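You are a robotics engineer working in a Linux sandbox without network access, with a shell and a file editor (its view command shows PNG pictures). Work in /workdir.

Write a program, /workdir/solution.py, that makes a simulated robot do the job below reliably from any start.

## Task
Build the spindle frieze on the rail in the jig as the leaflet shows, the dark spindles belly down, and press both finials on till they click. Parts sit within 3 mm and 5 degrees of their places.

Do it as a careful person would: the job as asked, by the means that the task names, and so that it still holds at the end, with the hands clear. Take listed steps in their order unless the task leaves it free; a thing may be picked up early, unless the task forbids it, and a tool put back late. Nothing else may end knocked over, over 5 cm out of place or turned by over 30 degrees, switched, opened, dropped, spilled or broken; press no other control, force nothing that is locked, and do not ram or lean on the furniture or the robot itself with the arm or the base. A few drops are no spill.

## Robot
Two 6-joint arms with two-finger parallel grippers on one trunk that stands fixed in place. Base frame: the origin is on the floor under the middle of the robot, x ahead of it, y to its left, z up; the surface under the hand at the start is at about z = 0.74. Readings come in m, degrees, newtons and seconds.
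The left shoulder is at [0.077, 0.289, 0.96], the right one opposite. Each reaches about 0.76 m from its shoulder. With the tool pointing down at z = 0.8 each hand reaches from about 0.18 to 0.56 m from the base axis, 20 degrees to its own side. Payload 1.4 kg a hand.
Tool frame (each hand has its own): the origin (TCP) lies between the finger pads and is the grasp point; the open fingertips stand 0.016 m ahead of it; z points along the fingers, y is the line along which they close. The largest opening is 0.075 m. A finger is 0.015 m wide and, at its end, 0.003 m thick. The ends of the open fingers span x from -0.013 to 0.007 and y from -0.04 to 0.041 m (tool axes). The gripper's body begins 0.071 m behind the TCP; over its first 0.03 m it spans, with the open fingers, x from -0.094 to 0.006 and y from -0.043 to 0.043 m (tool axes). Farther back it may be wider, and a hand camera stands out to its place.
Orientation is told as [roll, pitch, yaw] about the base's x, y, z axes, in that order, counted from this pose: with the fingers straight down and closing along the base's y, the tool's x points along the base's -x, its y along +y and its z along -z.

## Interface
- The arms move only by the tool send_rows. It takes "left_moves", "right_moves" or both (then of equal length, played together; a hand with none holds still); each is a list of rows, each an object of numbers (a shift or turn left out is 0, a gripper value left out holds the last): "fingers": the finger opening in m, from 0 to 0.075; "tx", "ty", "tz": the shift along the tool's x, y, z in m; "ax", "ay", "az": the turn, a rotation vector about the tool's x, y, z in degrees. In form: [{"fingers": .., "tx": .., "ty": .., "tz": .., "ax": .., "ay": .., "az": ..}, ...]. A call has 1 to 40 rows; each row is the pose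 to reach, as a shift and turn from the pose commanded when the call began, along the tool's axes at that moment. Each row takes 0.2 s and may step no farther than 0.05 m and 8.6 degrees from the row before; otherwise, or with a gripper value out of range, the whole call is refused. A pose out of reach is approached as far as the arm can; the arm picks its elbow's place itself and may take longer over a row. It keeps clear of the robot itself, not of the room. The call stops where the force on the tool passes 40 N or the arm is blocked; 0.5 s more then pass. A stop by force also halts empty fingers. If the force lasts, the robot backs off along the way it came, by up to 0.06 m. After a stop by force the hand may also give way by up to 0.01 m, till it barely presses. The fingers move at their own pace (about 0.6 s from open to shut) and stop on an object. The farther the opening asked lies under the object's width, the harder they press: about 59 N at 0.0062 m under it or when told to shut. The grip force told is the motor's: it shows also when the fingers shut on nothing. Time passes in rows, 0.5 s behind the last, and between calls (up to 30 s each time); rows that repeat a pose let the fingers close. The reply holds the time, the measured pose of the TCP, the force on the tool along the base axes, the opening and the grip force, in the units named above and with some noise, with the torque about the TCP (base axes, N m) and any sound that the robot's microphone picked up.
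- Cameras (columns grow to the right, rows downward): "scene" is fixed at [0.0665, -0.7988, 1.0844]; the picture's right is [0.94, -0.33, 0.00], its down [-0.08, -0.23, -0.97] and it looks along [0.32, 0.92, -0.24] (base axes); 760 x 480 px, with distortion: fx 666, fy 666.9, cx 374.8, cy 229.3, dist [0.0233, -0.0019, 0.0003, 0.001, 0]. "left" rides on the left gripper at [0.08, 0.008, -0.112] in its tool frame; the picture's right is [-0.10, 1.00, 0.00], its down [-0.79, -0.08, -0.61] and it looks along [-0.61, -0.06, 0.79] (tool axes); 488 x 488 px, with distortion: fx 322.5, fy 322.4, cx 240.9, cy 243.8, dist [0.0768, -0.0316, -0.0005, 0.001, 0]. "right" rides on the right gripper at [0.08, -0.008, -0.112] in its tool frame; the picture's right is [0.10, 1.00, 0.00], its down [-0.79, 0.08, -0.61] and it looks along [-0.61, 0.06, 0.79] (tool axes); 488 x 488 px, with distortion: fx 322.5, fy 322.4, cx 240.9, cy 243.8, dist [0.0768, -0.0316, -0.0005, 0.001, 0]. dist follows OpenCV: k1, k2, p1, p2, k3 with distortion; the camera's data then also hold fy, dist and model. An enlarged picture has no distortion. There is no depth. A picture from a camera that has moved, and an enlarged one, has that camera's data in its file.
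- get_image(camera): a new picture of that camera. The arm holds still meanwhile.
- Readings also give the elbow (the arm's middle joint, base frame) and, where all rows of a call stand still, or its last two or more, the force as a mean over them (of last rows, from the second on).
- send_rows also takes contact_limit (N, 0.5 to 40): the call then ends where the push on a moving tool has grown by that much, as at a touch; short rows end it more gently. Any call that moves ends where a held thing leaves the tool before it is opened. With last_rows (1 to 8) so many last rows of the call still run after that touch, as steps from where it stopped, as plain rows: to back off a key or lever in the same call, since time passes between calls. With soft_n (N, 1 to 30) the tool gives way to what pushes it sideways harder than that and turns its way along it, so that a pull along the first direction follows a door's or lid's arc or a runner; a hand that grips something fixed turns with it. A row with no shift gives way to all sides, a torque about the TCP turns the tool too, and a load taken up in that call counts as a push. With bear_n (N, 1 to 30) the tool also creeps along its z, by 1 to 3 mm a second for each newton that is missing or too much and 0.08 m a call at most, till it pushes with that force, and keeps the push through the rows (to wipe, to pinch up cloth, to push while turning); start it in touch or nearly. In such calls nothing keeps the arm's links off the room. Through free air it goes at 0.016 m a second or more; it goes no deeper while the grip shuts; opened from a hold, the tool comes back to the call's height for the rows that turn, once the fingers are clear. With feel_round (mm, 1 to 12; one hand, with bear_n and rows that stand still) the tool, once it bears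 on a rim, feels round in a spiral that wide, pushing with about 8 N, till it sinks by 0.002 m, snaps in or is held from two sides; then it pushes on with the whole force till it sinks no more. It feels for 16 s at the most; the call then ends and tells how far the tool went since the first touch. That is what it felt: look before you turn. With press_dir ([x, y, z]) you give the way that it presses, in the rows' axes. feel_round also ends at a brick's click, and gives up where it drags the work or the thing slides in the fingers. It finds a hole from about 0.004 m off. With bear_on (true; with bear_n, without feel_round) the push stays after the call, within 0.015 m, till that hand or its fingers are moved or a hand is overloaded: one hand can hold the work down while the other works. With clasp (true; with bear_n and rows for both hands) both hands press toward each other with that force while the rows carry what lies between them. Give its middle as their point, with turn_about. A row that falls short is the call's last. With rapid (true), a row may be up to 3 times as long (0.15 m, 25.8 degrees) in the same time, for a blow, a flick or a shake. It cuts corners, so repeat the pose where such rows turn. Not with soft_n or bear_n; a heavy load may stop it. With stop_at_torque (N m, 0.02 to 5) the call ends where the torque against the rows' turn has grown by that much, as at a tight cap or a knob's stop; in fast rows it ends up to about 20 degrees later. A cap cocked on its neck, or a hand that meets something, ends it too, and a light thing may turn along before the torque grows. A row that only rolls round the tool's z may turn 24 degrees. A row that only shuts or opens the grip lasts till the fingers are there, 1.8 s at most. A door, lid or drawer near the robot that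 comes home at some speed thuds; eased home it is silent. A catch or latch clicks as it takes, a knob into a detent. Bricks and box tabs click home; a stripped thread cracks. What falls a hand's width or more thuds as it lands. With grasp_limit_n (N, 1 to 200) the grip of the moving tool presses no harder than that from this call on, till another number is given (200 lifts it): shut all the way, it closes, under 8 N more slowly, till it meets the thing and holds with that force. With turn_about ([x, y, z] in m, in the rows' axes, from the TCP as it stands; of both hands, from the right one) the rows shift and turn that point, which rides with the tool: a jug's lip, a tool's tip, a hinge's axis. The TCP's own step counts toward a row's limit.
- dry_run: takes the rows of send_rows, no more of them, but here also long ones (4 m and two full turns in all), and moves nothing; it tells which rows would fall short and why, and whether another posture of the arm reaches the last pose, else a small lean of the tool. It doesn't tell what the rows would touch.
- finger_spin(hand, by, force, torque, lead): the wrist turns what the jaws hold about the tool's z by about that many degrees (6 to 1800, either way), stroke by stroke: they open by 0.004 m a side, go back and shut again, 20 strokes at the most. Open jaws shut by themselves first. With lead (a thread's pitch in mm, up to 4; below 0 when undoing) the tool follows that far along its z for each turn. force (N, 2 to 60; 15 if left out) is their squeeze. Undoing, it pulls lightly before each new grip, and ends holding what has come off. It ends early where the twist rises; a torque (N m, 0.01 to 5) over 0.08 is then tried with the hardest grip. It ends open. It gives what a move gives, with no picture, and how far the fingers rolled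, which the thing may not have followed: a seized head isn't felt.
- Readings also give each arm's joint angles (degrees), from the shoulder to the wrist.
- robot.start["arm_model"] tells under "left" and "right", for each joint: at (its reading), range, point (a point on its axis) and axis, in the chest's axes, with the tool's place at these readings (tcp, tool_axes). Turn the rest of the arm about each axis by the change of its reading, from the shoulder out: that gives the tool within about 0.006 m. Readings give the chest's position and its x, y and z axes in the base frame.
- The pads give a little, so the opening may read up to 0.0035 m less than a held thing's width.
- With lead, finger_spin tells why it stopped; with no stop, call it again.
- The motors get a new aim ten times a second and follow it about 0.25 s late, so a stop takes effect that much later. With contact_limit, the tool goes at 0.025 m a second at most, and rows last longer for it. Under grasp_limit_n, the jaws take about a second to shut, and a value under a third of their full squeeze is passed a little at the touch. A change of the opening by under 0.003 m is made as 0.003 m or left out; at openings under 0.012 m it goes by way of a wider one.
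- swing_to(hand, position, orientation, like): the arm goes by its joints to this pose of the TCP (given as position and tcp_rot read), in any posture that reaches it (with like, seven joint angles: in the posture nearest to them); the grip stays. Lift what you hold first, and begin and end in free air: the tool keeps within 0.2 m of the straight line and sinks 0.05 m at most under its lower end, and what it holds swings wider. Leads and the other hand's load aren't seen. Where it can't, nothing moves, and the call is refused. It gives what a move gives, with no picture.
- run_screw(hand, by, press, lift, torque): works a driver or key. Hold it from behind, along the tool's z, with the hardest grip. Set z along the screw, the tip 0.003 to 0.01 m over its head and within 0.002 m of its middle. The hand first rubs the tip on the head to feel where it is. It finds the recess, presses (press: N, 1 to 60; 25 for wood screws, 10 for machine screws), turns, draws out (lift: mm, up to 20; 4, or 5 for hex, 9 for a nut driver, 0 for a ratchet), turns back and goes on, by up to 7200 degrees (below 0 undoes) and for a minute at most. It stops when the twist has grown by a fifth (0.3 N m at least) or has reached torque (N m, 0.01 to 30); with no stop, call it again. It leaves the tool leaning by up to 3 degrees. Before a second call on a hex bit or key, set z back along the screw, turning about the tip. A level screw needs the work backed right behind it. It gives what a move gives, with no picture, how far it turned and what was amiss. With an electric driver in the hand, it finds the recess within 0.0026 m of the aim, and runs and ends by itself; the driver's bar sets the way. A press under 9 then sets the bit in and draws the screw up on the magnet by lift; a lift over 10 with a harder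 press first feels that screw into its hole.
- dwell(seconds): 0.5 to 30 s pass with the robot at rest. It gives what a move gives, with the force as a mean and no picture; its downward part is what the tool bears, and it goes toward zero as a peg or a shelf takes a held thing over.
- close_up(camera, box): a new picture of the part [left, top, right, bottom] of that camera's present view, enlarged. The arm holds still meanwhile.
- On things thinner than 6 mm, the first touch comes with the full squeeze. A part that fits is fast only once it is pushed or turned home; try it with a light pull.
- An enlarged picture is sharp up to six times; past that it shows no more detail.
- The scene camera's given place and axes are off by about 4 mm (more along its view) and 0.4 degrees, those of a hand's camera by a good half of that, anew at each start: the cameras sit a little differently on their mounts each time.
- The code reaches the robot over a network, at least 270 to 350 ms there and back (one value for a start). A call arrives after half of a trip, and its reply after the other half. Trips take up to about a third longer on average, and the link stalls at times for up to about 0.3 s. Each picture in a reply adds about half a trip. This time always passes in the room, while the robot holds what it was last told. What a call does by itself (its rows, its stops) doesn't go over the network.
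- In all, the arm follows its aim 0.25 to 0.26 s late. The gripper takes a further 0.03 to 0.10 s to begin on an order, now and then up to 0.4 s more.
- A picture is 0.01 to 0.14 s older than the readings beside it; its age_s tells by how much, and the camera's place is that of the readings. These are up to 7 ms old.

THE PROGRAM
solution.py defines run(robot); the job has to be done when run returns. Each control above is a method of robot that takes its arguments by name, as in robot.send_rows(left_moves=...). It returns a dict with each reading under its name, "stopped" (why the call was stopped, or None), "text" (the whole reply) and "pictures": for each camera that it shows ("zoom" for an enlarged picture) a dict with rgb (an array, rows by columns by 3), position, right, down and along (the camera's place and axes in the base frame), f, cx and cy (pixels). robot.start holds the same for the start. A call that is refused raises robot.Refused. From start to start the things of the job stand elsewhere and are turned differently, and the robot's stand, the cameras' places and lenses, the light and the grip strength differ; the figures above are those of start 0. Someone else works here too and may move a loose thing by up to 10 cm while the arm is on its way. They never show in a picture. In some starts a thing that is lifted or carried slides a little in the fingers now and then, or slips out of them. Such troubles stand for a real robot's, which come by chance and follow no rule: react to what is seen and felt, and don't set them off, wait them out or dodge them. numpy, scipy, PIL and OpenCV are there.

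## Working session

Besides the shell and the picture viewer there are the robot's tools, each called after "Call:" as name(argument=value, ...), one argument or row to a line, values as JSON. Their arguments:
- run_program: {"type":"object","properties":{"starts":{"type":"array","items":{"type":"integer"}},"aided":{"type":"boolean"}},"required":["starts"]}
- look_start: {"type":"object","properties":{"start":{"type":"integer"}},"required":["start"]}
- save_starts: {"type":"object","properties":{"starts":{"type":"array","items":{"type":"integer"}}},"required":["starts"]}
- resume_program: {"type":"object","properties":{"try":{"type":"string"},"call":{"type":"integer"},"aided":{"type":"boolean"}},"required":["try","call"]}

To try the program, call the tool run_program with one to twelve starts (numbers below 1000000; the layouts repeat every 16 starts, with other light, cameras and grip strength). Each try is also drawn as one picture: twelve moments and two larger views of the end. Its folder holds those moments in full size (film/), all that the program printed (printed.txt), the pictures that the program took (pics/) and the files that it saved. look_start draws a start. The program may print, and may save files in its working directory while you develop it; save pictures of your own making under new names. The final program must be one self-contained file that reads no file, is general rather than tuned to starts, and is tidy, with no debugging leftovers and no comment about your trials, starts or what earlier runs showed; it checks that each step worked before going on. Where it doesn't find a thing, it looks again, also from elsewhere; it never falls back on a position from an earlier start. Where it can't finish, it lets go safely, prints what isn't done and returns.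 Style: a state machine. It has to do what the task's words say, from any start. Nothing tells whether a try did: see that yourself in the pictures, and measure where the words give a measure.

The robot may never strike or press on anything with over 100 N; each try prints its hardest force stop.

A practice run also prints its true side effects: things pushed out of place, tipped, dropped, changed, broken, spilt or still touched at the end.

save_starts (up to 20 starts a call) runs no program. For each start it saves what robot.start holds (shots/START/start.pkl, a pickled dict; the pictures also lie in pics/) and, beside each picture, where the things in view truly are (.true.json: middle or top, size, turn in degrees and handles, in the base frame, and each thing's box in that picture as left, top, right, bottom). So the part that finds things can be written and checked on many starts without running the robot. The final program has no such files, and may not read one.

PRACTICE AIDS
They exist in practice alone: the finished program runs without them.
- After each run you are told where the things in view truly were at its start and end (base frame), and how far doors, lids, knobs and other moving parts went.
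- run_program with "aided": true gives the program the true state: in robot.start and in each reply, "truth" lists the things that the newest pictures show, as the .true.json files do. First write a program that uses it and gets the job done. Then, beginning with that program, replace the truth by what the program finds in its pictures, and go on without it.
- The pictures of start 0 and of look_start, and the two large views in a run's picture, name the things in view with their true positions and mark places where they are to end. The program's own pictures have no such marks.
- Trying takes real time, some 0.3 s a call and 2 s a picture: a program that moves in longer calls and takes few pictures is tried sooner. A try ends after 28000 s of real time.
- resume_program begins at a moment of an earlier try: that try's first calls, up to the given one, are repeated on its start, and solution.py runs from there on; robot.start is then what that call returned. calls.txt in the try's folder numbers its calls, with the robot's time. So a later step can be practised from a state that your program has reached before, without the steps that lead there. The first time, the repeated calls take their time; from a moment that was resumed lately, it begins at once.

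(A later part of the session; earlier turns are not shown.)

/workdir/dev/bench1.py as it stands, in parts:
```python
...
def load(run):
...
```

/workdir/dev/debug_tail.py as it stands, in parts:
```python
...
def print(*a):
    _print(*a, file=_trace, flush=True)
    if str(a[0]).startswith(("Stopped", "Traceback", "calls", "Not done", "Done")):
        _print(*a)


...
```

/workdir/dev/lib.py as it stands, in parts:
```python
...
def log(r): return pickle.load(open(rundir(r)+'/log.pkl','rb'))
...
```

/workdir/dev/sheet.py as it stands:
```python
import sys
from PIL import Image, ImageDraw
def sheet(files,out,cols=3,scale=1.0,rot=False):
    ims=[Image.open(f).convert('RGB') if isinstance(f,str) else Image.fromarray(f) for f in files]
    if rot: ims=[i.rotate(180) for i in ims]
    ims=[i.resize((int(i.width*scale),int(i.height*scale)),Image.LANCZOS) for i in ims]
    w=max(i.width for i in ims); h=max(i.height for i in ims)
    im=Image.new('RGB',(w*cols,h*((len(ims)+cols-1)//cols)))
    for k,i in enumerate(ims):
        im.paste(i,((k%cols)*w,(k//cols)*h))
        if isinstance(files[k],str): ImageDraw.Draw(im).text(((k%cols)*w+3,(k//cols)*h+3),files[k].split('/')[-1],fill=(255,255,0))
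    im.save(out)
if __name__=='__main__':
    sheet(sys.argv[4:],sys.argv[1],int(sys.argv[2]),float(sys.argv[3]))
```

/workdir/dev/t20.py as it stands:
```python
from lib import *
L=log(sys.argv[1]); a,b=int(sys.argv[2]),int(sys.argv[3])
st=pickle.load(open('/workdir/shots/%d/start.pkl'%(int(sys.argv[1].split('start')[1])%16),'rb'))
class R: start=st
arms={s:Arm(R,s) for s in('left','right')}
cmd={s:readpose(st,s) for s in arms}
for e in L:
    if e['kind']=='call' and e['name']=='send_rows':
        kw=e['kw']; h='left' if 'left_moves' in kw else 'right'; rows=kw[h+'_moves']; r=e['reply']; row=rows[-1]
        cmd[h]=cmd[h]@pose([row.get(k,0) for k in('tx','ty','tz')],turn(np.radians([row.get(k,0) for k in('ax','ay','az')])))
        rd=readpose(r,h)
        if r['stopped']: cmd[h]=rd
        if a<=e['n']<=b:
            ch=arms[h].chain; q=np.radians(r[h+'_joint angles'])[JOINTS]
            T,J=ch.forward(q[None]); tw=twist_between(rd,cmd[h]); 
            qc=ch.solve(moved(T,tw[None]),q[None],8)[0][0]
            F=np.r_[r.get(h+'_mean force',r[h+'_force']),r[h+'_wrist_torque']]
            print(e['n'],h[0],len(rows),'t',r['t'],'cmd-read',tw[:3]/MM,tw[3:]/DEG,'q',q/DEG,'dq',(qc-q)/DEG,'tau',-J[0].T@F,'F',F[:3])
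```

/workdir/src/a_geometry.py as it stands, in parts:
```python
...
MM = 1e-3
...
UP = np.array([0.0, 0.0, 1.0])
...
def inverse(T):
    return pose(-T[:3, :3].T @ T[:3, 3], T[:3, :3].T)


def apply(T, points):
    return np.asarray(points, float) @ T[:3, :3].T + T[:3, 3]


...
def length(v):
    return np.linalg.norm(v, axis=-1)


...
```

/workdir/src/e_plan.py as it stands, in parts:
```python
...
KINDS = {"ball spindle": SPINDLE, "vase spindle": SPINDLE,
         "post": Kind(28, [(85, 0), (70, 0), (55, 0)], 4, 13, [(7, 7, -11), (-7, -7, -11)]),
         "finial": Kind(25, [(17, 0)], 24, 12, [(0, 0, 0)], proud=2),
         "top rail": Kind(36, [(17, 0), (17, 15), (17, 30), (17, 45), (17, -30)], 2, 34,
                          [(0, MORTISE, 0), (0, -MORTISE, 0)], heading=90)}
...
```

Call:
run_program(
  starts=[0,4,11,13],
  aided=true,
)

```text
start 0: the program ran to its end; ended at 737 s after 438 calls; force stops 7, the hardest at 44 N; side effects: none; picture: runs/011_start0/film.png
truly, at the start (base frame, m): top rail middle [0.291, 0.031, 0.751], turned 96.0 degrees; ball spindle middle [0.345, 0.265, 0.81], turned -90.0 degrees; vase spindle middle [0.29, 0.265, 0.81], turned -90.0 degrees; ball spindle middle [0.4, 0.265, 0.81], turned -90.0 degrees; vase spindle middle [0.455, 0.265, 0.81], turned -90.0 degrees; ball spindle middle [0.51, 0.265, 0.81], turned -90.0 degrees; end post middle [0.435, -0.275, 0.82], turned -90.0 degrees; end post middle [0.5, -0.275, 0.82], turned -90.0 degrees; acorn finial middle [0.309, -0.281, 0.778], turned -87.0 degrees; acorn finial middle [0.38, -0.269, 0.778], turned -103.0 degrees; bottom rail middle [0.41, -0.005, 0.763], turned -90.0 degrees; leaflet middle [0.666, -0.064, 0.873], turned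 -88.0 degrees
truly, at the end (base frame, m): top rail middle [0.41, -0.006, 0.885], turned 90.0 degrees; ball spindle middle [0.41, -0.11, 0.824], turned -120.0 degrees; vase spindle middle [0.411, -0.058, 0.824], turned -120.0 degrees; ball spindle middle [0.411, -0.006, 0.824], turned -135.0 degrees; vase spindle middle [0.411, 0.046, 0.824], turned -120.0 degrees; ball spindle middle [0.411, 0.098, 0.824], turned -120.0 degrees; end post middle [0.411, 0.15, 0.834], turned 2.0 degrees; end post middle [0.41, -0.162, 0.834], turned -90.0 degrees; acorn finial middle [0.411, 0.15, 0.915], turned -100.0 degrees; acorn finial middle [0.38, -0.269, 0.778], turned -103.0 degrees; brass lever middle [0.288, -0.515, 0.755], turned -90.0 degrees; steel lever middle [0.345, -0.515, 0.755], turned -90.0 degrees; copper lever middle [0.401, -0.515, 0.755], turned -90.0 degrees; lift crank wheel middle [0.28, 0.71, 1.017], turned to -0.0 degrees (shut 0.0, open 2880.0); dead bolt middle [0.475, -0.494, 0.748], turned -90.0 degrees; latch bolt middle [0.535, -0.5, 0.747], turned -90.0 degrees
truly, parts that move: lift crank wheel turns from 0 (shut) to 2880 (open) degrees: -0 at the start, -0 to -0 on the way, -0 at the end
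Stopped: the finial at +156 mm along the rail doesn't go in
Not done: finial at +156 mm along the rail; finial at -156 mm along the rail
calls 438 real 570 cpu 100

start 4: the program ran to its end; ended at 718 s after 436 calls; force stops 4, the hardest at 43 N; side effects: none; picture: runs/011_start4/film.png
truly, at the start (base frame, m): top rail middle [0.382, -0.065, 0.751], turned 72.0 degrees; ball spindle middle [0.445, 0.265, 0.81], turned -90.0 degrees; vase spindle middle [0.39, 0.265, 0.81], turned -90.0 degrees; ball spindle middle [0.5, 0.265, 0.81], turned -90.0 degrees; vase spindle middle [0.555, 0.265, 0.81], turned -90.0 degrees; ball spindle middle [0.61, 0.265, 0.81], turned -90.0 degrees; end post middle [0.535, -0.275, 0.82], turned -90.0 degrees; end post middle [0.6, -0.275, 0.82], turned -90.0 degrees; acorn finial middle [0.417, -0.281, 0.778], turned -90.0 degrees; acorn finial middle [0.483, -0.273, 0.778], turned -88.0 degrees; brass lever middle [0.388, -0.515, 0.755], turned -90.0 degrees; steel lever middle [0.445, -0.515, 0.755], turned -90.0 degrees; bottom rail middle [0.51, -0.005, 0.763], turned -90.0 degrees; copper lever middle [0.501, -0.515, 0.755], turned -90.0 degrees; cross screwdriver middle [0.38, -0.735, 0.755], turned 90.0 degrees; dead bolt middle [0.575, -0.494, 0.748], turned -90.0 degrees
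truly, at the end (base frame, m): top rail middle [0.51, -0.006, 0.885], turned 90.0 degrees; ball spindle middle [0.51, -0.11, 0.824], turned -135.0 degrees; vase spindle middle [0.51, -0.057, 0.824], turned -136.0 degrees; ball spindle middle [0.511, -0.006, 0.824], turned -120.0 degrees; vase spindle middle [0.51, 0.046, 0.824], turned -120.0 degrees; ball spindle middle [0.51, 0.098, 0.824], turned -121.0 degrees; end post middle [0.51, 0.15, 0.834], turned -90.0 degrees; end post middle [0.51, -0.162, 0.834], turned -90.0 degrees; acorn finial middle [0.51, 0.15, 0.915], turned -81.0 degrees; acorn finial middle [0.483, -0.273, 0.778], turned -88.0 degrees; brass lever middle [0.388, -0.515, 0.755], turned -90.0 degrees; steel lever middle [0.445, -0.515, 0.755], turned -90.0 degrees; lift crank wheel middle [0.38, 0.71, 1.017], turned to -0.0 degrees (shut 0.0, open 2880.0); copper lever middle [0.501, -0.515, 0.755], turned -90.0 degrees; dead bolt middle [0.575, -0.494, 0.748], turned -90.0 degrees
truly, parts that move: lift crank wheel turns from 0 (shut) to 2880 (open) degrees: -0 at the start, -0 to -0 on the way, -0 at the end
Stopped: the finial at +156 mm along the rail doesn't go in
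Not done: finial at +156 mm along the rail; finial at -156 mm along the rail
calls 436 real 545 cpu 104

start 11: the program ran to its end; ended at 779 s after 455 calls; force stops 8, the hardest at 43 N; side effects: none; picture: runs/011_start11/film.png
truly, at the start (base frame, m): top rail middle [0.232, 0.073, 0.751], turned -79.0 degrees; ball spindle middle [0.295, 0.365, 0.81], turned -90.0 degrees; vase spindle middle [0.24, 0.365, 0.81], turned -90.0 degrees; ball spindle middle [0.35, 0.365, 0.81], turned -90.0 degrees; vase spindle middle [0.405, 0.365, 0.81], turned -90.0 degrees; ball spindle middle [0.46, 0.365, 0.81], turned -90.0 degrees; end post middle [0.385, -0.175, 0.82], turned -90.0 degrees; end post middle [0.45, -0.175, 0.82], turned -90.0 degrees; acorn finial middle [0.255, -0.171, 0.778], turned -98.0 degrees; acorn finial middle [0.33, -0.183, 0.778], turned -85.0 degrees; bottom rail middle [0.36, 0.095, 0.763], turned -90.0 degrees; dead bolt middle [0.425, -0.394, 0.748], turned -90.0 degrees; steel lever middle [0.295, -0.415, 0.755], turned -90.0 degrees; brass lever middle [0.238, -0.415, 0.755], turned -90.0 degrees; copper lever middle [0.351, -0.415, 0.755], turned -90.0 degrees
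truly, at the end (base frame, m): top rail middle [0.36, 0.094, 0.885], turned -90.0 degrees; ball spindle middle [0.36, -0.01, 0.824], turned -150.0 degrees; vase spindle middle [0.36, 0.043, 0.824], turned -105.0 degrees; ball spindle middle [0.361, 0.094, 0.824], turned -135.0 degrees; vase spindle middle [0.36, 0.146, 0.824], turned -136.0 degrees; ball spindle middle [0.361, 0.198, 0.824], turned -105.0 degrees; end post middle [0.361, 0.25, 0.834], turned 0.0 degrees; end post middle [0.36, -0.062, 0.834], turned -90.0 degrees; acorn finial middle [0.361, 0.25, 0.915], turned -36.0 degrees; acorn finial middle [0.33, -0.183, 0.778], turned -85.0 degrees; steel lever middle [0.295, -0.415, 0.755], turned -90.0 degrees; brass lever middle [0.238, -0.415, 0.755], turned -90.0 degrees; copper lever middle [0.351, -0.415, 0.755], turned -90.0 degrees; dead bolt middle [0.425, -0.394, 0.748], turned -90.0 degrees; latch bolt middle [0.485, -0.4, 0.747], turned -90.0 degrees; bottom rail middle [0.36, 0.094, 0.763], turned -90.0 degrees
Stopped: the finial at +156 mm along the rail doesn't go in
Not done: finial at +156 mm along the rail; finial at -156 mm along the rail
calls 455 real 600 cpu 111

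start 13: the program ran to its end; ended at 824 s after 488 calls; force stops 5, the hardest at 44 N; side effects: none; picture: runs/011_start13/film.png
truly, at the start (base frame, m): top rail middle [0.333, -0.147, 0.751], turned -104.0 degrees; ball spindle middle [0.395, 0.165, 0.81], turned -90.0 degrees; vase spindle middle [0.34, 0.165, 0.81], turned -90.0 degrees; ball spindle middle [0.45, 0.165, 0.81], turned -90.0 degrees; vase spindle middle [0.505, 0.165, 0.81], turned -90.0 degrees; ball spindle middle [0.56, 0.165, 0.81], turned -90.0 degrees; end post middle [0.485, -0.375, 0.82], turned -90.0 degrees; end post middle [0.55, -0.375, 0.82], turned -90.0 degrees; acorn finial middle [0.341, -0.386, 0.778], turned -88.0 degrees; acorn finial middle [0.394, -0.374, 0.778], turned -84.0 degrees; bottom rail middle [0.46, -0.105, 0.763], turned -90.0 degrees
truly, at the end (base frame, m): top rail middle [0.461, -0.106, 0.885], turned -90.0 degrees; ball spindle middle [0.461, -0.21, 0.824], turned -135.0 degrees; vase spindle middle [0.461, -0.158, 0.824], turned -135.0 degrees; ball spindle middle [0.461, -0.106, 0.824], turned -120.0 degrees; vase spindle middle [0.461, -0.054, 0.824], turned -120.0 degrees; ball spindle middle [0.461, -0.002, 0.824], turned -105.0 degrees; end post middle [0.461, 0.05, 0.835], turned -88.0 degrees; end post middle [0.461, -0.262, 0.835], turned -90.0 degrees; acorn finial middle [0.461, 0.05, 0.915], turned -11.0 degrees; acorn finial middle [0.394, -0.374, 0.778], turned -84.0 degrees; brass lever middle [0.338, -0.615, 0.755], turned -90.0 degrees; steel lever middle [0.395, -0.615, 0.755], turned -90.0 degrees; copper lever middle [0.451, -0.615, 0.755], turned -90.0 degrees; bottom rail middle [0.461, -0.106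, 0.763], turned -90.0 degrees; dead bolt middle [0.525, -0.594, 0.748], turned -90.0 degrees
truly, parts that move: lift brake lever turns from 0 (shut) to 25 (open) degrees: -0 at the start, -0 to -0 on the way, -0 at the end; lift crank wheel turns from 0 (shut) to 2880 (open) degrees: -0 at the start, -0 to -0 on the way, -0 at the end
Stopped: the finial at +156 mm along the rail doesn't go in
Not done: finial at +156 mm along the rail; finial at -156 mm along the rail
calls 488 real 628 cpu 113
```

```bash
cd /workdir && grep -n "^PRESS" runs/011_start0/trace.txt | head -3; awk '/^PRESS/{c++} c==1' runs/011_start0/trace.txt | cut -c1-220 | head -50; grep -h "\[call" runs/011_start*/trace.txt | cut -c1-260 | sed 's/call [0-9]*//' | sort | uniq -c | sort -rn | head
```

```text
361:PRESS 239 
422:PRESS 279 
472:PRESS 306 
PRESS 239 
    bear 240 F [ 1.7 -1.6  5.2] drift [ 0.   0.  -0.6 -0.   0.   0.1] cmd [-1.7  0.2 -2.7  0.1  0.4 -0.1] 0.0247
    bear 241 F [ 2.4 -0.6 10.6] drift [-0.5 -0.4 -1.6  0.1  0.1  0. ] cmd [-2.5  1.2 -4.7  0.3  0.8 -0. ] 0.0247
    bear 242 F [ 0.1 -1.  12.3] drift [-0.1  0.4 -2.4  0.1  0.3  0.1] cmd [-3.9  1.2 -6.9  0.5  1.1 -0.1] 0.0247
   [call 243: {'heard': 'snap'}]
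    bear 243 F [-1.2  1.6 17. ] drift [-0.4  0.5 -3.9  0.1  0.4  0.1] cmd [-4.9  1.4 -8.4  0.6  1.3 -0.2] 0.0247
    bear 244 F [ 1.5  0.1 22.2] drift [-1.5  0.2 -4.9  0.2  0.3  0. ] cmd [ -4.9   1.9 -10.4   0.7   1.7  -0.1] 0.0247
    bear 245 F [-1.7  0.8 25.5] drift [-2.1  0.9 -6.3  0.3  0.7  0.1] cmd [ -4.6   1.6 -12.    0.7   1.7  -0.2] 0.0247
    bear 246 F [ 0.   0.7 27.4] drift [-2.7  1.  -8.3  0.3  0.7 -0. ] cmd [ -3.9   1.4 -13.    0.6   1.6  -0.2] 0.0247
    bear 247 F [ 1.5  0.9 28.6] drift [ -2.6   0.8 -10.5   0.4   0.9  -0. ] cmd [ -3.4   1.4 -13.8   0.5   1.5  -0.2] 0.0247
    bear 248 F [-1.2 -0.2 29.6] drift [ -2.5   1.6 -12.7   0.4   0.8  -0. ] cmd [ -3.    0.6 -14.6   0.5   1.4  -0.2] 0.0247
    bear 249 F [-0.3  0.8 27.3] drift [ -2.2   1.  -16.4   0.4   0.8  -0.4] cmd [ -2.9   0.7 -13.9   0.4   1.4   0.2] 0.0239
    bear 250 F [ 1.3  0.3 33.8] drift [ -2.6   0.6 -17.1   0.4   0.8  -0.4] cmd [ -2.4   0.9 -16.2   0.4   1.3   0.5] 0.0239
   [call 251: {'stopped': 'stopped in row 4 (left hand): the force on the tool passed its limit at 41 N (the readings are from after the stop); the commanded pose is now the measured one', 'stops so far': '1, the hardest
    bear 251 F [-2.3  0.1 15.2] drift [-0.4  0.  -9.7 -0.1 -0.3 -0.3] cmd [0. 0. 0. 0. 0. 0.] 0.0239
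   [call 252: {'stops so far': '1, the hardest at 41 N'}]
   [call 253: {'stops so far': '1, the hardest at 41 N'}]
   [call 254: {'stops so far': '1, the hardest at 41 N'}]
CHECK 254 
   [call 255: {'taken': ''}]
    fit 255 l finial [0.95, 0.91] moved [ 0.3  0.  -1.9 -0.1 -0.1 30. ] err [ 0.2  0.1 -0.9]
      misfit 0.3 up 0.1 lean 0.2
CHOOSE 255 
APPROACH 255 finial at +156 mm along the rail | left tilt 10 heading -30
   [call 256: {'stops so far': '1, the hardest at 41 N'}]
   [call 257: {'taken': ''}]
    fit 257 l finial [0.93] moved [-0.1  0.2 -1.  -0.4 -0.2 -0. ] err [-0.2  0.4  0. ]
   [call 258: {'stops so far': '1, the hardest at 41 N'}]
   [call 259: {'taken': ''}]
    fit 259 l finial [0.67] moved [-0.3  0.4 -0.8 -0.1 -0.1 -0. ] err [-0.4  0.4  0.2]
   [call 260: {'stops so far': '1, the hardest at 41 N'}]
   [call 261: {'taken': ''}]
    fit 261 l finial [0.63] moved [-0.3  0.4 -0.8 -0.1 -0.3  0. ] err [-0.4  0.5  0.2]
   [call 262: {'stops so far': '1, the hardest at 41 N'}]
   [call 263: {'taken': ''}]
    fit 263 l finial [0.69] moved [-0.4  0.4 -0.8 -0.2 -0.2 -0. ] err [-0.4  0.5  0.2]
   [call 264: {'stops so far': '1, the hardest at 41 N'}]
   [call 265: {'taken': ''}]
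    fit 265 l finial [0.59] moved [0. 0. 0. 0. 0. 0.] err [0. 0. 1.]
   [call 266: {'stops so far': '1, the hardest at 41 N'}]
   [call 267: {'taken': ''}]
    fit 267 l finial [0.51] moved [0. 0. 0. 0. 0. 0.] err [0. 0. 1.]
   [call 268: {'stops so far': '1, the hardest at 41 N'}]
   [call 269: {'stops so far': '1, the hardest at 41 N'}]
   [call 270: {'stops so far': '1, the hardest at 41 N'}]
CHOOSE 270 
APPROACH 270 finial at +156 mm along the rail | left tilt 10 heading -30
   [call 271: {'stops so far': '1, the hardest at 41 N'}]
   [call 272: {'taken': ''}]
    fit 272 l finial [0.9] moved [-0.1  0.3 -0.9 -0.4 -0.5 -0. ] err [-0.3  0.4  0.1]
    654    [: {'taken': ''}]
     54    [: {'stops so far': '3, the hardest at 44 N'}]
     54    [: {'stops so far': '2, the hardest at 44 N'}]
     50    [: {'stops so far': '2, the hardest at 42 N'}]
     44    [: {'stops so far': '4, the hardest at 44 N'}]
     37    [: {'stops so far': '3, the hardest at 43 N'}]
     32    [: {'stops so far': '1, the hardest at 44 N'}]
     27    [: {'stops so far': '1, the hardest at 41 N'}]
     26    [: {'stops so far': '1, the hardest at 42 N'}]
     24    [: {'stops so far': '6, the hardest at 44 N'}]
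```

```bash
cd /workdir && grep -h -o "'heard': '[^']*'" runs/011_start*/trace.txt | sort | uniq -c; grep -h -A1 "'heard'" runs/011_start*/trace.txt | cut -c1-150; python3 dev/t20.py 011_start0 253 270 | cut -c1-170; for s in 0 4 11 13; do echo == $s; awk '/^PRESS/{exit} 1' runs/011_start$s/trace.txt | grep -v "\[call" | awk '/^APPROACH/{printf "\n%s :",$0; next} /^[A-Z]/{printf " %s", substr($1,1,2); next} /misfit/{printf " %s/%s",$2,$4} /!!/{printf " !!"}' | sed 's/ mm along the rail//; s/APPROACH //'; echo; done
```

```text
      4 'heard': 'snap'
   [call 243: {'heard': 'snap'}]
    bear 243 F [-1.2  1.6 17. ] drift [-0.4  0.5 -3.9  0.1  0.4  0.1] cmd [-4.9  1.4 -8.4  0.6  1.3 -0.2] 0.0247
--
   [call 267: {'heard': 'snap'}]
    bear 267 F [ 1.2 -0.3 20.3] drift [-0.4  0.5 -2.9  0.   0.1  0.2] cmd [-3.3 -0.3 -6.3 -0.   1.2 -0. ] 0.0235
--
   [call 304: {'heard': 'snap'}]
    bear 304 F [-0.9  0.3 15.4] drift [-0.2  0.1 -4.2  0.2  0.1 -0.1] cmd [ -5.5   2.9 -11.2   0.9   2.1   0.1] 0.0248
--
   [call 274: {'heard': 'snap'}]
    bear 274 F [ 1.  -0.3 15.7] drift [-0.7 -0.3 -4.1 -0.1  0.2 -0.1] cmd [ -6.3   2.5 -10.9   0.9   2.5   0.1] 0.0241
253 l 3 t 462.2 cmd-read [-0.8 -0.6 -2.4] [-0.09  0.41 -0.06] q [24.2 23.4 90.2 54.2 89.4 -6.9] dq [ 0.02  0.3   0.12 -0.08 -0.26  0.01] tau [-0.    0.24  0.2   0.03 -0.0
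254 l 6 t 464.3 cmd-read [0.57 0.59 8.9 ] [-0.6  -1.38 -0.06] q [24.1 22.  84.  63.3 89.4 -6.9] dq [-0.11 -1.46  0.03 -0.06 -0.02 -0.17] tau [ 0.1   0.04  0.53  0.54 -0.0
256 l 3 t 467.1 cmd-read [ 0.94 -0.01  7.73] [-0.53 -1.   -0.12] q [24.  21.8 82.1 65.3 89.2 -6.7] dq [-0.09 -0.91 -0.48  0.26 -0.12 -0.19] tau [ 0.05 -0.37 -0.33 -0.03 -
258 l 5 t 469.8 cmd-read [2.53 0.14 7.34] [-0.56 -1.2   0.  ] q [24.2 24.1 88.5 56.5 89.1 -6.5] dq [-0.18 -0.99 -0.26 -0.08 -0.05 -0.17] tau [-0.06  0.34  0.19 -0.05  0. 
260 l 3 t 472.2 cmd-read [ 2.59 -0.25  9.21] [-0.51 -1.14 -0.07] q [24.2 24.1 88.8 56.1 89.2 -6.5] dq [-0.12 -0.93 -0.76  0.44 -0.04 -0.19] tau [ 0.15  0.3   0.89  0.64 -
262 l 3 t 474.5 cmd-read [ 1.89 -0.37  9.57] [-0.6  -1.15 -0.18] q [24.2 24.1 88.5 56.2 89.2 -6.5] dq [-0.09 -1.11 -0.58  0.4  -0.13 -0.26] tau [ 0.07 -0.47 -0.53 -0.22 -
264 l 3 t 476.9 cmd-read [1.86 0.15 9.25] [-0.63 -1.25 -0.19] q [24.2 24.1 88.3 56.4 89.2 -6.5] dq [-0.16 -1.24 -0.32  0.17 -0.13 -0.33] tau [ 0.11 -0.56 -0.54 -0.14 -0.0
266 l 3 t 479.4 cmd-read [1.86 0.34 9.79] [-0.63 -1.25 -0.21] q [24.2 24.1 88.2 56.4 89.2 -6.5] dq [-0.18 -1.27 -0.4   0.28 -0.15 -0.37] tau [ 0.03 -0.28 -0.12  0.1   0.0
268 l 3 t 481.7 cmd-read [ 1.99 -0.44  8.8 ] [-0.47 -0.99 -0.22] q [24.1 23.6 88.6 56.2 89.2 -6.5] dq [-0.07 -0.86 -0.77  0.54 -0.09 -0.27] tau [-0.08  0.31  1.    0.76  
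269 l 3 t 483.1 cmd-read [ 1.99 -0.44  8.8 ] [-0.47 -0.99 -0.22] q [24.1 23.6 88.6 56.2 89.2 -6.5] dq [-0.07 -0.86 -0.77  0.54 -0.09 -0.27] tau [ 0.06  0.23  0.77  0.56 -
270 l 5 t 485.0 cmd-read [ 0.23 -1.58  9.42] [-0.49 -0.82 -0.25] q [23.7 20.9 82.7 64.6 89.2 -6.9] dq [ 0.16 -0.7  -1.15  0.91 -0.14 -0.07] tau [-0.05 -0.52 -0.6  -0.26  
== 0
 SU TA CH
18 ball spindle at -104 | left tilt 25 heading -15 : CL LI CA AL 4.0/10.0 2.4/-0.7 1.3/-0.7 0.9/0.5 LO 0.6/6.2 0.2/0.5 RE CH 0.1/-0.2 CH
41 ball spindle at +0 | left tilt 15 heading -0 : CL LI CA AL 1.3/9.0 0.6/1.5 LO 0.3/6.5 0.6/-0.2 RE CH 0.6/0.1 CH
59 ball spindle at +104 | left tilt 15 heading -0 : CL LI CA AL 2.2/9.9 0.5/2.7 LO 0.4/6.9 0.3/0.3 RE CH 0.3/0.1 CH
79 vase spindle at -52 | left tilt 15 heading -15 : CL LI CA AL 3.7/11.1 0.9/-0.5 1.6/1.3 0.4/-0.5 LO 0.5/7.3 0.4/0.0 RE CH 0.5/-0.7 CH
103 vase spindle at +52 | left tilt 15 heading -0 : CL LI CA AL 3.5/8.8 0.6/-0.1 LO 0.3/7.0 0.1/0.6 RE CH 0.2/-0.3 CH
125 post at +156 | right tilt 30 heading -0 : CL LI CA AL 2.7/11.5 3.4/-1.1 3.5/-1.5 0.9/2.4 LO 0.6/7.8 0.8/0.3 RE CH 0.4/-0.4 CH
151 post at -156 | right tilt 15 heading -0 : CL LI CA AL 1.0/7.5 0.6/2.2 LO 0.2/8.8 0.3/0.1 RE CH 0.3/0.3 CH IN 0.2/0.1 0.4/0.2 0.3/0.4 0.3/0.2 0.4/0.0 0.1/0.2 0.2/0.3 CH
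178 top rail at +0 | left tilt 15 heading -85 : CL LI CA AL 2.9/8.3 1.8/-3.3 0.8/-0.9 LO 1.5/29.6 1.0/18.1 1.4/8.2 1.9/-0.8 RE CH 0.5/-0.5 0.8/-0.8 CH
209 finial at +156 | left tilt 40 heading -60 : CL LI CA AL 2.0/9.5 0.3/1.7 LO 0.6/8.6 0.2/1.9 RE CH 0.4/1.8 CH
232 finial at +156 | left tilt 10 heading -30 : CL
== 4
 SU TA CH
18 ball spindle at -104 | left tilt 35 heading -0 : CL LI CA AL 1.7/8.3 2.9/-3.0 1.3/-0.9 2.0/-2.3 0.2/0.3 LO 0.6/5.8 0.3/0.3 RE CH 0.2/-0.1 CH
47 ball spindle at +0 | left tilt 25 heading -0 : CL LI CA AL 1.6/9.6 1.5/1.6 1.0/0.8 LO 0.5/5.3 0.4/0.4 RE CH 0.3/0.2 CH
67 ball spindle at +104 | left tilt 25 heading -0 : CL LI CA AL 1.8/9.2 1.5/0.1 1.3/0.7 1.3/0.7 LO 0.4/6.7 0.3/0.2 RE CH 0.2/0.1 CH
93 vase spindle at -52 | left tilt 30 heading -0 : CL LI CA AL 1.2/9.5 1.1/-1.7 0.6/-0.6 LO 0.6/4.3 0.5/-0.5 RE CH 0.1/-1.3 CH
113 vase spindle at +52 | left tilt 20 heading -0 : CL LI CA AL 3.2/8.5 1.4/-1.4 1.9/-2.4 1.6/-2.3 1.4/1.0 LO 2.0/10.7 AL 1.0/0.2 0.9/-0.5 LO 0.2/7.0 0.2/-0.5 RE CH 0.5/-1.3 CH
149 post at +156 | right tilt 55 heading -0 : CL LI CA AL 0.5/11.3 2.8/-1.6 2.0/-2.6 1.7/-1.8 1.7/-1.6 1.7/-1.5 LO 0.5/10.9 0.2/0.7 RE CH 0.2/0.4 CH
178 post at -156 | right tilt 20 heading -0 : CL LI CA AL 3.6/6.1 1.8/1.5 1.9/-1.1 1.0/0.5 LO 0.8/8.6 0.7/1.0 RE CH 0.4/0.3 CH IN 0.1/-0.0 0.2/-0.2 0.1/0.0 0.6/-0.1 0.2/-0.3 0.4/0.1 0.2/-0.1 CH HU CH
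210 top rail at +0 | right tilt 35 heading 72 : CL LI CA AL 1.9/10.0 2.8/-4.6 1.1/-1.6 LO 2.6/28.3 2.1/18.0 1.7/7.6 0.7/-1.2 RE CH 0.8/-0.8 0.3/-0.4 CH
243 finial at +156 | right tilt 45 heading 30 : CL LI CA AL 0.9/8.6 0.8/-0.6 LO 0.7/5.9 0.5/2.3 RE CH 0.8/1.5 CH
261 finial at +156 | left tilt 15 heading -15 : CL
== 11
 SU TA CH
17 ball spindle at -104 | left tilt 15 heading 15 : CL LI CA AL 2.9/6.5 1.9/0.9 0.4/0.8 LO 0.6/7.8 0.4/0.7 RE CH 0.2/0.0 CH
37 ball spindle at +0 | left tilt 15 heading 15 : CL LI CA AL 2.4/9.8 0.7/1.2 LO 0.7/7.3 0.4/0.5 RE CH 0.2/0.8 CH
55 ball spindle at +104 | left tilt 15 heading -0 : CL LI CA AL 1.8/8.0 1.6/2.2 1.6/2.0 0.4/1.6 LO 0.3/7.2 0.5/0.3 RE CH 0.5/0.6 CH
77 vase spindle at -52 | left tilt 15 heading -15 : CL LI CA AL 1.4/9.4 0.4/1.8 LO 0.4/7.7 0.3/-0.2 RE CH 0.2/-1.6 CH
97 vase spindle at +52 | left tilt 15 heading 15 : CL LI CA AL 1.4/9.0 0.8/1.4 LO 0.8/6.8 0.4/-0.4 RE CH 0.6/-1.6 CH
117 post at +156 | left tilt 30 heading -90 : CL LI CA AL 2.2/8.1 1.8/0.9 2.8/-0.2 1.7/-0.8 1.9/-0.9 1.2/-0.2 LO 0.3/8.9 0.4/0.6 RE CH 0.2/0.4 CH
145 post at -156 | right tilt 15 heading -0 : CL LI CA AL 1.9/6.8 1.0/0.1 1.2/0.3 1.1/0.2 LO 0.6/8.2 0.5/0.8 RE CH 0.4/-0.1 CH IN 0.2/0.0 0.1/0.9 0.3/-1.3 0.4/0.5 2.3/-3.2 0.2/-0.1 0.2/0.3 CH HU CH
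187 top rail at +0 | left tilt 15 heading -79 : CL LI CA AL 0.8/8.2 0.4/0.3 LO 1.3/29.5 0.6/19.8 0.6/8.5 0.5/-0.2 RE CH 0.6/-0.7 0.4/-0.3 CH
218 finial at +156 | left tilt 15 heading -75 : CL LI CA AL 2.9/9.5 1.5/0.2 1.4/0.2 1.3/0.1 1.3/0.1 LO 0.8/8.7 1.3/1.9 RE CH 0.3/2.3 CH
256 finial at +156 | left tilt 10 heading -15 : CL
== 13
 SU TA CH
16 ball spindle at -104 | right tilt 30 heading 60 : CL LI CA AL 1.4/7.8 0.6/0.1 LO 0.8/5.8 0.6/0.3 RE CH 0.6/0.4 CH
36 ball spindle at +0 | left tilt 30 heading -15 : CL LI CA AL 0.7/7.2 2.2/-0.6 1.5/-2.4 1.0/0.5 LO 0.6/5.7 0.2/0.4 RE CH 0.3/0.2 CH
65 ball spindle at +104 | left tilt 20 heading -15 : CL LI CA AL 1.0/8.9 1.2/0.2 1.3/0.1 1.9/-1.2 1.1/0.2 LO 0.1/6.8 0.1/0.5 RE CH 0.3/0.0 CH
93 vase spindle at -52 | right tilt 25 heading 60 : CL LI CA AL 1.2/8.3 0.4/-0.8 LO 0.3/5.7 0.9/-0.2 RE CH 1.0/-0.7 CH
118 vase spindle at +52 | left tilt 25 heading -15 : CL LI CA AL 2.9/7.7 1.1/1.6 0.7/-0.2 LO 0.4/4.3 0.3/-0.4 RE CH 0.6/-1.1 CH
143 post at +156 | right tilt 25 heading -0 : CL LI CA AL 4.0/8.5 3.0/-2.2 1.5/-0.3 1.1/-0.9 LO 2.2/7.8 2.0/4.0 AL 1.0/0.1 0.8/0.3 LO 2.2/6.9 2.1/3.8 AL 1.6/2.0 0.6/-0.7 LO 1.5/9.7 1.4/3.8 AL 0.9/3.4 0.9/0.2 LO 1.3/15.8 AL 1.2/3.3 0.9/2.0 1.5/0.5 1.2/-0.5 LO 0.5/9.0 1.0/1.3 RE CH 0.6/0.2 CH
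204 post at -156 | right tilt 15 heading -0 : CL LI CA AL 1.2/7.0 1.0/1.2 1.8/0.3 2.2/1.1 2.0/-0.1 0.9/-0.2 LO 0.4/8.9 0.5/0.9 RE CH 0.2/-0.2 CH IN 0.5/0.4 0.4/0.4 0.4/0.4 1.9/-1.0 0.4/-0.2 0.3/-0.2 0.1/-0.1 CH
236 top rail at +0 | right tilt 15 heading 76 : CL LI CA AL 3.9/9.3 1.8/-1.4 0.4/-0.8 LO 1.4/27.5 1.0/19.4 0.5/8.7 0.6/-0.9 RE CH 0.2/-0.5 0.7/-0.8 CH
269 finial at +156 | right tilt 25 heading -15 : CL LI CA AL 1.8/8.4 1.0/-1.4 0.9/-1.3 LO 0.3/6.9 0.4/1.8 RE CH 0.5/1.8 CH
293 finial at +156 | left tilt 15 heading -30 : CL
```

```bash
cd /workdir && awk '/^APPROACH 143/{f=1} /^APPROACH 204/{f=0} f' runs/011_start13/trace.txt | grep -v "\[call" | cut -c1-130 | awk '/fit /&&!/misfit/{l=$0; next} /misfit/{print l, "|", $2,$4,$6; next} 1' | sed 's/  */ /g' | head -60; python3 dev/t20.py 011_start13 154 176 | cut -c1-230 | sed 's/  */ /g'
```

```text
APPROACH 143 post at +156 mm along the rail | right tilt 25 heading -0
CLOSE 152 
LIFT 153 width 27.1
CARRY 155 
ALIGN 156 
 fit 157 r post [0.83, 0.89] moved [-1. 0.1 -0.6 0.1 0.7 -0.3] err [-0.8 0.3 5.4] | 4.0 8.5 0.8
 fit 159 r post [0.84, 0.88] moved [ 0.5 0.1 -0.5 0. -0.2 -0.1] err [-0.5 -0.6 4.9] | 3.0 -2.2 0.4
 fit 161 r post [0.88, 0.89] moved [ 0.2 0. -0.6 0. -0.1 0. ] err [-1.3 -0.4 3.7] | 1.5 -0.3 0.1
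 fit 163 r post [0.87, 0.9] moved [ 0.4 0.1 -0.8 0. -0.3 0.1] err [-1.2 -0.3 3.1] | 1.1 -0.9 0.3
LOWER 163 
 fit 165 r post [0.85, 0.86] moved [ 0.1 0.1 -0.2 0. 0. 0.1] err [-1. -0.2 2.8] | 2.2 7.8 0.2
 fit 167 r post [0.8, 0.86] moved [ 0.1 0.1 -0. 0. -0. 0.1] err [-1.1 -0.4 2.9] | 2.0 4.0 0.4
ALIGN 168 
 fit 169 r post [0.85, 0.9] moved [-0.1 -0. -0.1 -0. 0.1 0. ] err [-0.5 0.4 3. ] | 1.0 0.1 0.3
 fit 171 r post [0.84, 0.9] moved [-0.1 0. -0. 0. 0.1 0. ] err [-0.3 0.4 3.2] | 0.8 0.3 0.4
LOWER 171 
 fit 173 r post [0.82, 0.88] moved [0. 0. 0. 0. 0. 0.1] err [-0.9 0.2 2.9] | 2.2 6.9 0.3
 fit 175 r post [0.82, 0.88] moved [ 0.1 0. -0. 0. -0. 0.1] err [-0.9 0.3 2.7] | 2.1 3.8 0.3
ALIGN 176 
 fit 177 r post [0.85, 0.89] moved [ 0. -0. -0.1 -0. -0. -0. ] err [-0.3 0. 2.9] | 1.6 2.0 0.3
 fit 179 r post [0.84, 0.89] moved [-0.1 -0. -0. -0. 0.1 0. ] err [-0.4 -0.4 2.3] | 0.6 -0.7 0.1
LOWER 179 
 fit 181 r post [0.83, 0.89] moved [ 0.1 0. 0.1 0. -0. 0. ] err [-0.9 0.3 2.7] | 1.5 9.7 0.1
 fit 183 r post [0.82, 0.89] moved [-0. 0. 0.1 0. -0. 0.1] err [-1.2 0.3 2.8] | 1.4 3.8 0.2
ALIGN 184 
 fit 185 r post [0.85, 0.89] moved [ 0. -0. -0. -0. -0. -0.] err [-1. 0.6 3.4] | 0.9 3.4 0.4
 fit 187 r post [0.85, 0.89] moved [-0. -0. -0. -0. -0. -0.] err [-0.9 0.5 3.2] | 0.9 0.2 0.2
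LOWER 187 
 fit 189 r post [0.87, 0.9] moved [-0. -0. -0.3 0. -0.1 -0.1] err [-1.4 -0. 2.6] | 1.3 15.8 0.8
ALIGN 190 
 fit 191 r post [0.86, 0.9] moved [ 0.1 0. -0.3 0. -0.1 -0. ] err [-1.3 -0. 2.3] | 1.2 3.3 0.5
 fit 193 r post [0.84, 0.9] moved [ 0.3 0. -0.4 0. -0.3 0. ] err [-1.1 0. 1.9] | 0.9 2.0 0.8
 fit 195 r post [0.84, 0.89] moved [ 0.1 0.1 -0.2 0. -0.1 0.1] err [-0.9 -0.2 1.4] | 1.5 0.5 0.4
 fit 197 r post [0.84, 0.9] moved [ 0.1 0. -0.1 0. -0.1 0. ] err [-0.3 0. 1.5] | 1.2 -0.5 0.4
LOWER 197 
 fit 199 r post [0.83, 0.89] moved [ 0.2 0. -0.1 0. -0.1 0. ] err [-1.2 0.5 2. ] | 0.5 9.0 0.2
 fit 201 r post [0.87, 0.89] moved [ 0.9 0.1 -1.1 0.1 -0.9 -0. ] err [-1.2 0.5 0.2] | 1.0 1.3 1.1
RELEASE 201 
CHECK 203 
 fit 204 r post [0.94, 0.94] moved [ 0.4 0.1 -1. -0.2 0.7 0.1] err [-1. -0.2 0.2] | 0.6 0.2 0.5
CHOOSE 204 
154 r 6 t 274.7 cmd-read [0.72 0.67 1.92] [ 0.06 -0.56 0.03] q [-11. 27.1 96.6 33.3 84.5 -9.9] dq [ 0.04 -0.44 0.33 -0.44 -0.15 0.08] tau [-0.06 -0.91 -0.55 -0.02 0.03 0.02] F [ 0.3 0.02 -2.35]
156 r 40 t 288.7 cmd-read [2.21 0.01 0.4 ] [ 0.08 -0.47 0.13] q [ 42.7 53.4 47.7 60.6 105. 40.5] dq [-0.09 -0.07 0.13 -0.54 0.18 -0.3 ] tau [ 0.07 -1.37 -2.15 -1.81 0.01 0.21] F [-5.39 -4.87 -1.69]
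158 r 4 t 291.6 cmd-read [3.13 0.57 1.87] [ 0.27 -0.93 -0.14] q [ 42.7 53. 50.7 57.9 105.2 40. ] dq [-0.04 -0.33 0.37 -0.92 0.44 -0.05] tau [-0.45 0.67 0.99 0.75 0.19 -0.14] F [1.88 2.82 0.95]
160 r 3 t 294.1 cmd-read [ 1.98 -0.59 0.71] [ 0.14 -0.65 -0.05] q [ 42.7 53.2 49.9 58.3 105.2 39.9] dq [-0.09 -0.5 0.89 -1. 0.31 -0.14] tau [-0.11 -1.07 -1.74 -1.47 0.1 0.15] F [-4.52 -3.65 -1.15]
162 r 3 t 296.7 cmd-read [ 2.47 -0.37 1.3 ] [ 0.13 -0.56 -0.06] q [ 42.7 53.2 49.9 58.2 105.2 39.9] dq [-0.12 -0.21 0.21 -0.54 0.25 -0.16] tau [-0.27 0.35 0.27 0.11 0.11 -0.01] F [-0.03 0.58 0.64]
164 r 5 t 299.7 cmd-read [3.28 0.42 0.99] [ 0.13 -0.71 -0.15] q [ 42.5 53.5 51.1 57.2 104.8 39.9] dq [-0.08 0.06 -0.2 -0.49 0.39 -0.06] tau [-0.35 0.46 0.23 -0.03 0.15 -0.03] F [-0.55 0.42 1.02]
166 r 6 t 302.9 cmd-read [ 3.97 0.94 -3.59] [-0.21 -0.5 -0.24] q [ 42.5 52.8 53.4 55.2 104.8 39.9] dq [-0.05 0.98 -0.91 -0.29 0.53 0.02] tau [-0.73 4.17 3.06 0.98 0.23 -0.18] F [1.78 3.53 8.1 ]
168 r 7 t 306.4 cmd-read [ 1.57 -0.79 1.95] [ 0.11 -0.64 -0.05] q [ 42.5 54.2 47.5 60.2 104.9 40.1] dq [-0.07 -0.64 0.87 -0.81 0.33 -0.13] tau [ 0.02 -1.06 -0.67 -0.16 0.06 0.03] F [-0.19 -0.3 -2.05]
170 r 3 t 308.9 cmd-read [ 1.71 -0.95 0.98] [ 0.15 -0.83 -0.16] q [ 42.5 54.2 47.4 60.2 105. 40.1] dq [-0.05 -0.89 1.58 -1.42 0.46 -0.04] tau [-0.14 -0.78 -0.38 0.03 0.14 -0.02] F [ 0.15 0.44 -1.59]
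172 r 6 t 311.9 cmd-read [3.3 0.29 2.43] [-0.04 -0.88 -0.28] q [ 42.5 53. 52. 56.5 104.9 40.1] dq [-0.01 0.03 -0.46 -0.18 0.68 0.07] tau [-0.34 0.66 1.22 1.03 0.16 -0.15] F [2.88 3.34 0.66]
174 r 6 t 315.1 cmd-read [ 3.43 0.44 -2.8 ] [ 0.01 -0.89 -0.25] q [ 42.5 53.1 52.9 55.7 105. 40.2] dq [-0.02 0.1 0.61 -1.37 0.63 0.03] tau [-0.3 2.29 1.26 0.03 0.11 -0.01] F [-0.43 0.41 4.86]
176 r 7 t 318.5 cmd-read [ 0.71 -1.87 1.11] [-0.19 -0.46 -0.18] q [ 42.5 53.6 48.2 59.5 105.1 40.3] dq [-0.05 -0.59 0.91 -0.54 0.47 -0.02] tau [-0.13 -0.2 0.4 0.65 0.08 -0.06] F [ 1.9 1.86 -0.87]
```

```bash
cd /workdir && cat > dev/t26.py <<'E'
from lib import *
rows=[]
for r in sorted(glob.glob('/workdir/runs/'+sys.argv[1]+'*')):
    L=pickle.load(open(r+'/log.pkl','rb')); ev=[e for e in L if e['kind']=='locate' and e['held']]
    for a,b in zip(ev[::2],ev[1::2]):
        if a['err'] is None: continue
        K=KINDS[a['name']]; d=length(apply(a['T'],K.tips)-apply(b['T'],K.tips)).max()/MM
        rows.append((r[-7:],a['n'],a['name'],a['score'],b['score'],d,a['err'],b['err']))
for name in KINDS:
    R=[x for x in rows if x[2]==name]
    if not R: continue
    print(name,len(R),'narrow err rms',np.sqrt(np.mean([x[6]**2 for x in R],0)),'wide',np.sqrt(np.mean([x[7]**2 for x in R],0)),'scores',np.percentile([x[3] for x in R],[0,10,50]),'diff pct',np.percentile([x[5] for x in R],[50,90,100]))
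    for x in R:
        if x[5]>2 and x[4]>x[3]-0.02: print('   ',x[0],x[1],'%.2f %.2f d %.1f'%x[3:6],x[6],x[7])
E
python3 dev/t26.py 011; grep -A3 "^LIFT 153" runs/011_start13/trace.txt | grep fit
```

```text
ball spindle 76 narrow err rms [0.44 0.39 0.38] wide [0.62 0.56 0.71] scores [0.72 0.82 0.86] diff pct [0.44 1.14 1.9 ]
vase spindle 50 narrow err rms [0.5  0.51 0.72] wide [0.94 0.68 1.32] scores [0.69 0.74 0.83] diff pct [0.62 1.26 3.66]
    _start0 118 0.79 0.78 d 2.4 [ 0.45  0.1  -0.08] [-1.01  0.9   2.09]
    _start0 120 0.74 0.73 d 2.2 [0.15 0.02 0.01] [-1.24  0.78  2.04]
post 77 narrow err rms [0.64 0.42 2.19] wide [0.62 0.43 0.94] scores [0.63 0.8  0.85] diff pct [ 0.41  4.47 11.96]
    start13 157 0.83 0.89 d 7.1 [-0.77  0.26  5.38] [-0.15  0.42 -0.08]
    start13 159 0.84 0.88 d 6.3 [-0.47 -0.63  4.89] [-0.06 -0.54 -0.02]
    start13 161 0.88 0.89 d 4.8 [-1.34 -0.44  3.7 ] [-0.99 -0.35 -0.  ]
    start13 163 0.87 0.90 d 4.8 [-1.23 -0.28  3.09] [-0.86 -0.23 -0.49]
    start13 165 0.85 0.86 d 3.7 [-0.95 -0.19  2.79] [-0.74 -0.15  0.13]
    start13 167 0.80 0.86 d 4.5 [-1.14 -0.41  2.9 ] [-1.01 -0.39 -0.42]
    start13 169 0.85 0.90 d 4.4 [-0.55  0.39  3.04] [-0.42  0.4  -0.26]
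    start13 171 0.84 0.90 d 4.4 [-0.34  0.38  3.21] [-0.27  0.39 -0.05]
    start13 173 0.82 0.88 d 4.5 [-0.87  0.24  2.88] [-0.84  0.23 -0.31]
    start13 175 0.82 0.88 d 4.4 [-0.86  0.29  2.75] [-0.85  0.29 -0.44]
    start13 177 0.85 0.89 d 4.3 [-0.32  0.04  2.93] [-0.24  0.08 -0.23]
    start13 179 0.84 0.89 d 4.3 [-0.36 -0.4   2.29] [-0.28 -0.37 -0.82]
    start13 181 0.83 0.89 d 4.4 [-0.91  0.32  2.72] [-0.88  0.31 -0.44]
    start13 183 0.82 0.89 d 4.3 [-1.15  0.3   2.8 ] [-1.2   0.27 -0.43]
    start13 185 0.85 0.89 d 3.4 [-0.96  0.55  3.35] [-0.93  0.57  0.74]
    start13 187 0.85 0.89 d 4.2 [-0.88  0.52  3.21] [-0.91  0.52  0.05]
    start13 189 0.87 0.90 d 4.0 [-1.37 -0.03  2.64] [-1.29  0.   -0.23]
    start13 191 0.86 0.90 d 3.7 [-1.26 -0.03  2.26] [-1.17 -0.01 -0.37]
    start13 193 0.84 0.90 d 3.1 [-1.12  0.02  1.92] [-1.06  0.03 -0.29]
    start13 195 0.84 0.89 d 2.8 [-0.86 -0.19  1.45] [-0.84 -0.21 -0.55]
    start13 197 0.84 0.90 d 2.7 [-0.28  0.03  1.48] [-0.27  0.01 -0.45]
    start13 199 0.83 0.89 d 2.6 [-1.21  0.54  1.98] [-1.23  0.52  0.11]
    start13 213 0.63 0.83 d 12.0 [ 0.3  -0.31 12.6 ] [ 0.39 -0.21  0.69]
finial 24 narrow err rms [1.32 0.72 0.96] wide [1.36 0.64 0.63] scores [0.06 0.56 0.88] diff pct [0.21 0.48 3.29]
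    _start0 221 0.06 0.83 d 3.3 [ 3.66  0.46 -3.23] [4.18 0.6  0.01]
top rail 4 narrow err rms [0.42 0.58 0.43] wide [0.46 0.42 0.44] scores [0.99 0.99 1.  ] diff pct [0.24 0.77 0.96]
    fit 155 r post [0.88, 0.89] moved [-1.  -0.   0.3 -0.6  0.4 -0.1] err [-0.2  0.4  0.2]
```

```bash
cd /workdir && cat > dev/t27.py <<'E'
from lib import *
# truth-based slides: pose of the held part's middle in the tool frame over time
for r in sorted(glob.glob('/workdir/runs/'+sys.argv[1]+'*')):
    L=pickle.load(open(r+'/log.pkl','rb')); prev=None; out=[]
    for e in L:
        if e['kind']=='camera': cam=e
        if e['kind']=='state': prev=None
        if e['kind']=='locate' and e['held'] and e['err'] is not None and cam['placed']:
            mid={"post":60,"finial":18,"top rail":11}.get(e['name'],50)
            true=apply(e['T'],mid*MM*UP)-e['err']*MM; p=apply(cam['mount']@inverse(cam['T']),true)/MM
            if prev is not None and length(p-prev[0])>2: out.append(f"{e['name']} {prev[1]}->{e['n']} d {p-prev[0]} width {prev[2]/MM:.1f}->{cam['opening']/MM:.1f}")
            prev=(p,e['n'],cam['opening'])
    print(r[-7:],*out,sep='\n   ')
E
python3 dev/t27.py 01; grep -h "^APPROACH\|^CLOSE" runs/011_start13/trace.txt | awk '{printf "%s %s; ",substr($1,1,2),$2}' | cut -c1-300
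```

```text
_start0
   ball spindle 36->48 d [-6.96 -0.2   3.23] width 17.1->17.5
   post 118->133 d [  0.68   0.12 -22.94] width 17.5->27.2
   post 152->162 d [-5.81 -0.08  2.49] width 27.2->27.2
   top rail 170->187 d [ -3.04  -1.28 -17.88] width 27.2->35.6
   finial 187->230 d [-1.07 -2.98 -9.85] width 35.6->23.8
   finial 230->232 d [-1.83  3.16  1.72] width 23.8->23.8
_start7
   post 148->166 d [ -5.83   0.06 -20.57] width 17.6->27.2
   post 174->192 d [ 4.07 -0.71 -0.79] width 27.2->27.2
   post 198->215 d [-2.78 -0.1   1.6 ] width 27.2->27.2
   top rail 223->233 d [ -5.64  -1.1  -16.97] width 27.2->35.5
_start9
   ball spindle 45->59 d [-7.44 -1.14  1.68] width 17.5->17.3
   ball spindle 95->97 d [ 3.76 -0.63 -0.61] width 17.5->17.5
   vase spindle 97->111 d [-3.61  1.29  2.18] width 17.5->17.5
   vase spindle 117->129 d [ 0.68 -0.13 -2.07] width 17.5->17.3
   post 143->154 d [ -5.57   0.27 -19.26] width 17.3->27.2
_start0
   finial 221->223 d [-1.73  4.12  2.2 ] width 23.8->23.8
start11
   vase spindle 86->88 d [-0.84 -1.71 -0.71] width 17.3->17.3
   finial 230->232 d [-1.29  4.1   1.89] width 23.5->23.5
start13
   post 155->157 d [2.2  0.1  5.36] width 27.1->27.1
_start4
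AP 16; CL 22; AP 36; CL 47; AP 65; CL 73; AP 93; CL 104; AP 118; CL 127; AP 143; CL 152; AP 204; CL 210; AP 236; CL 242; AP 269; CL 277; AP 293; CL 298; AP 319; AP 336; CL 342; AP 362; AP 379; CL 389; AP 410; AP 413; AP 428; CL 436; AP 455; CL 468; 
```

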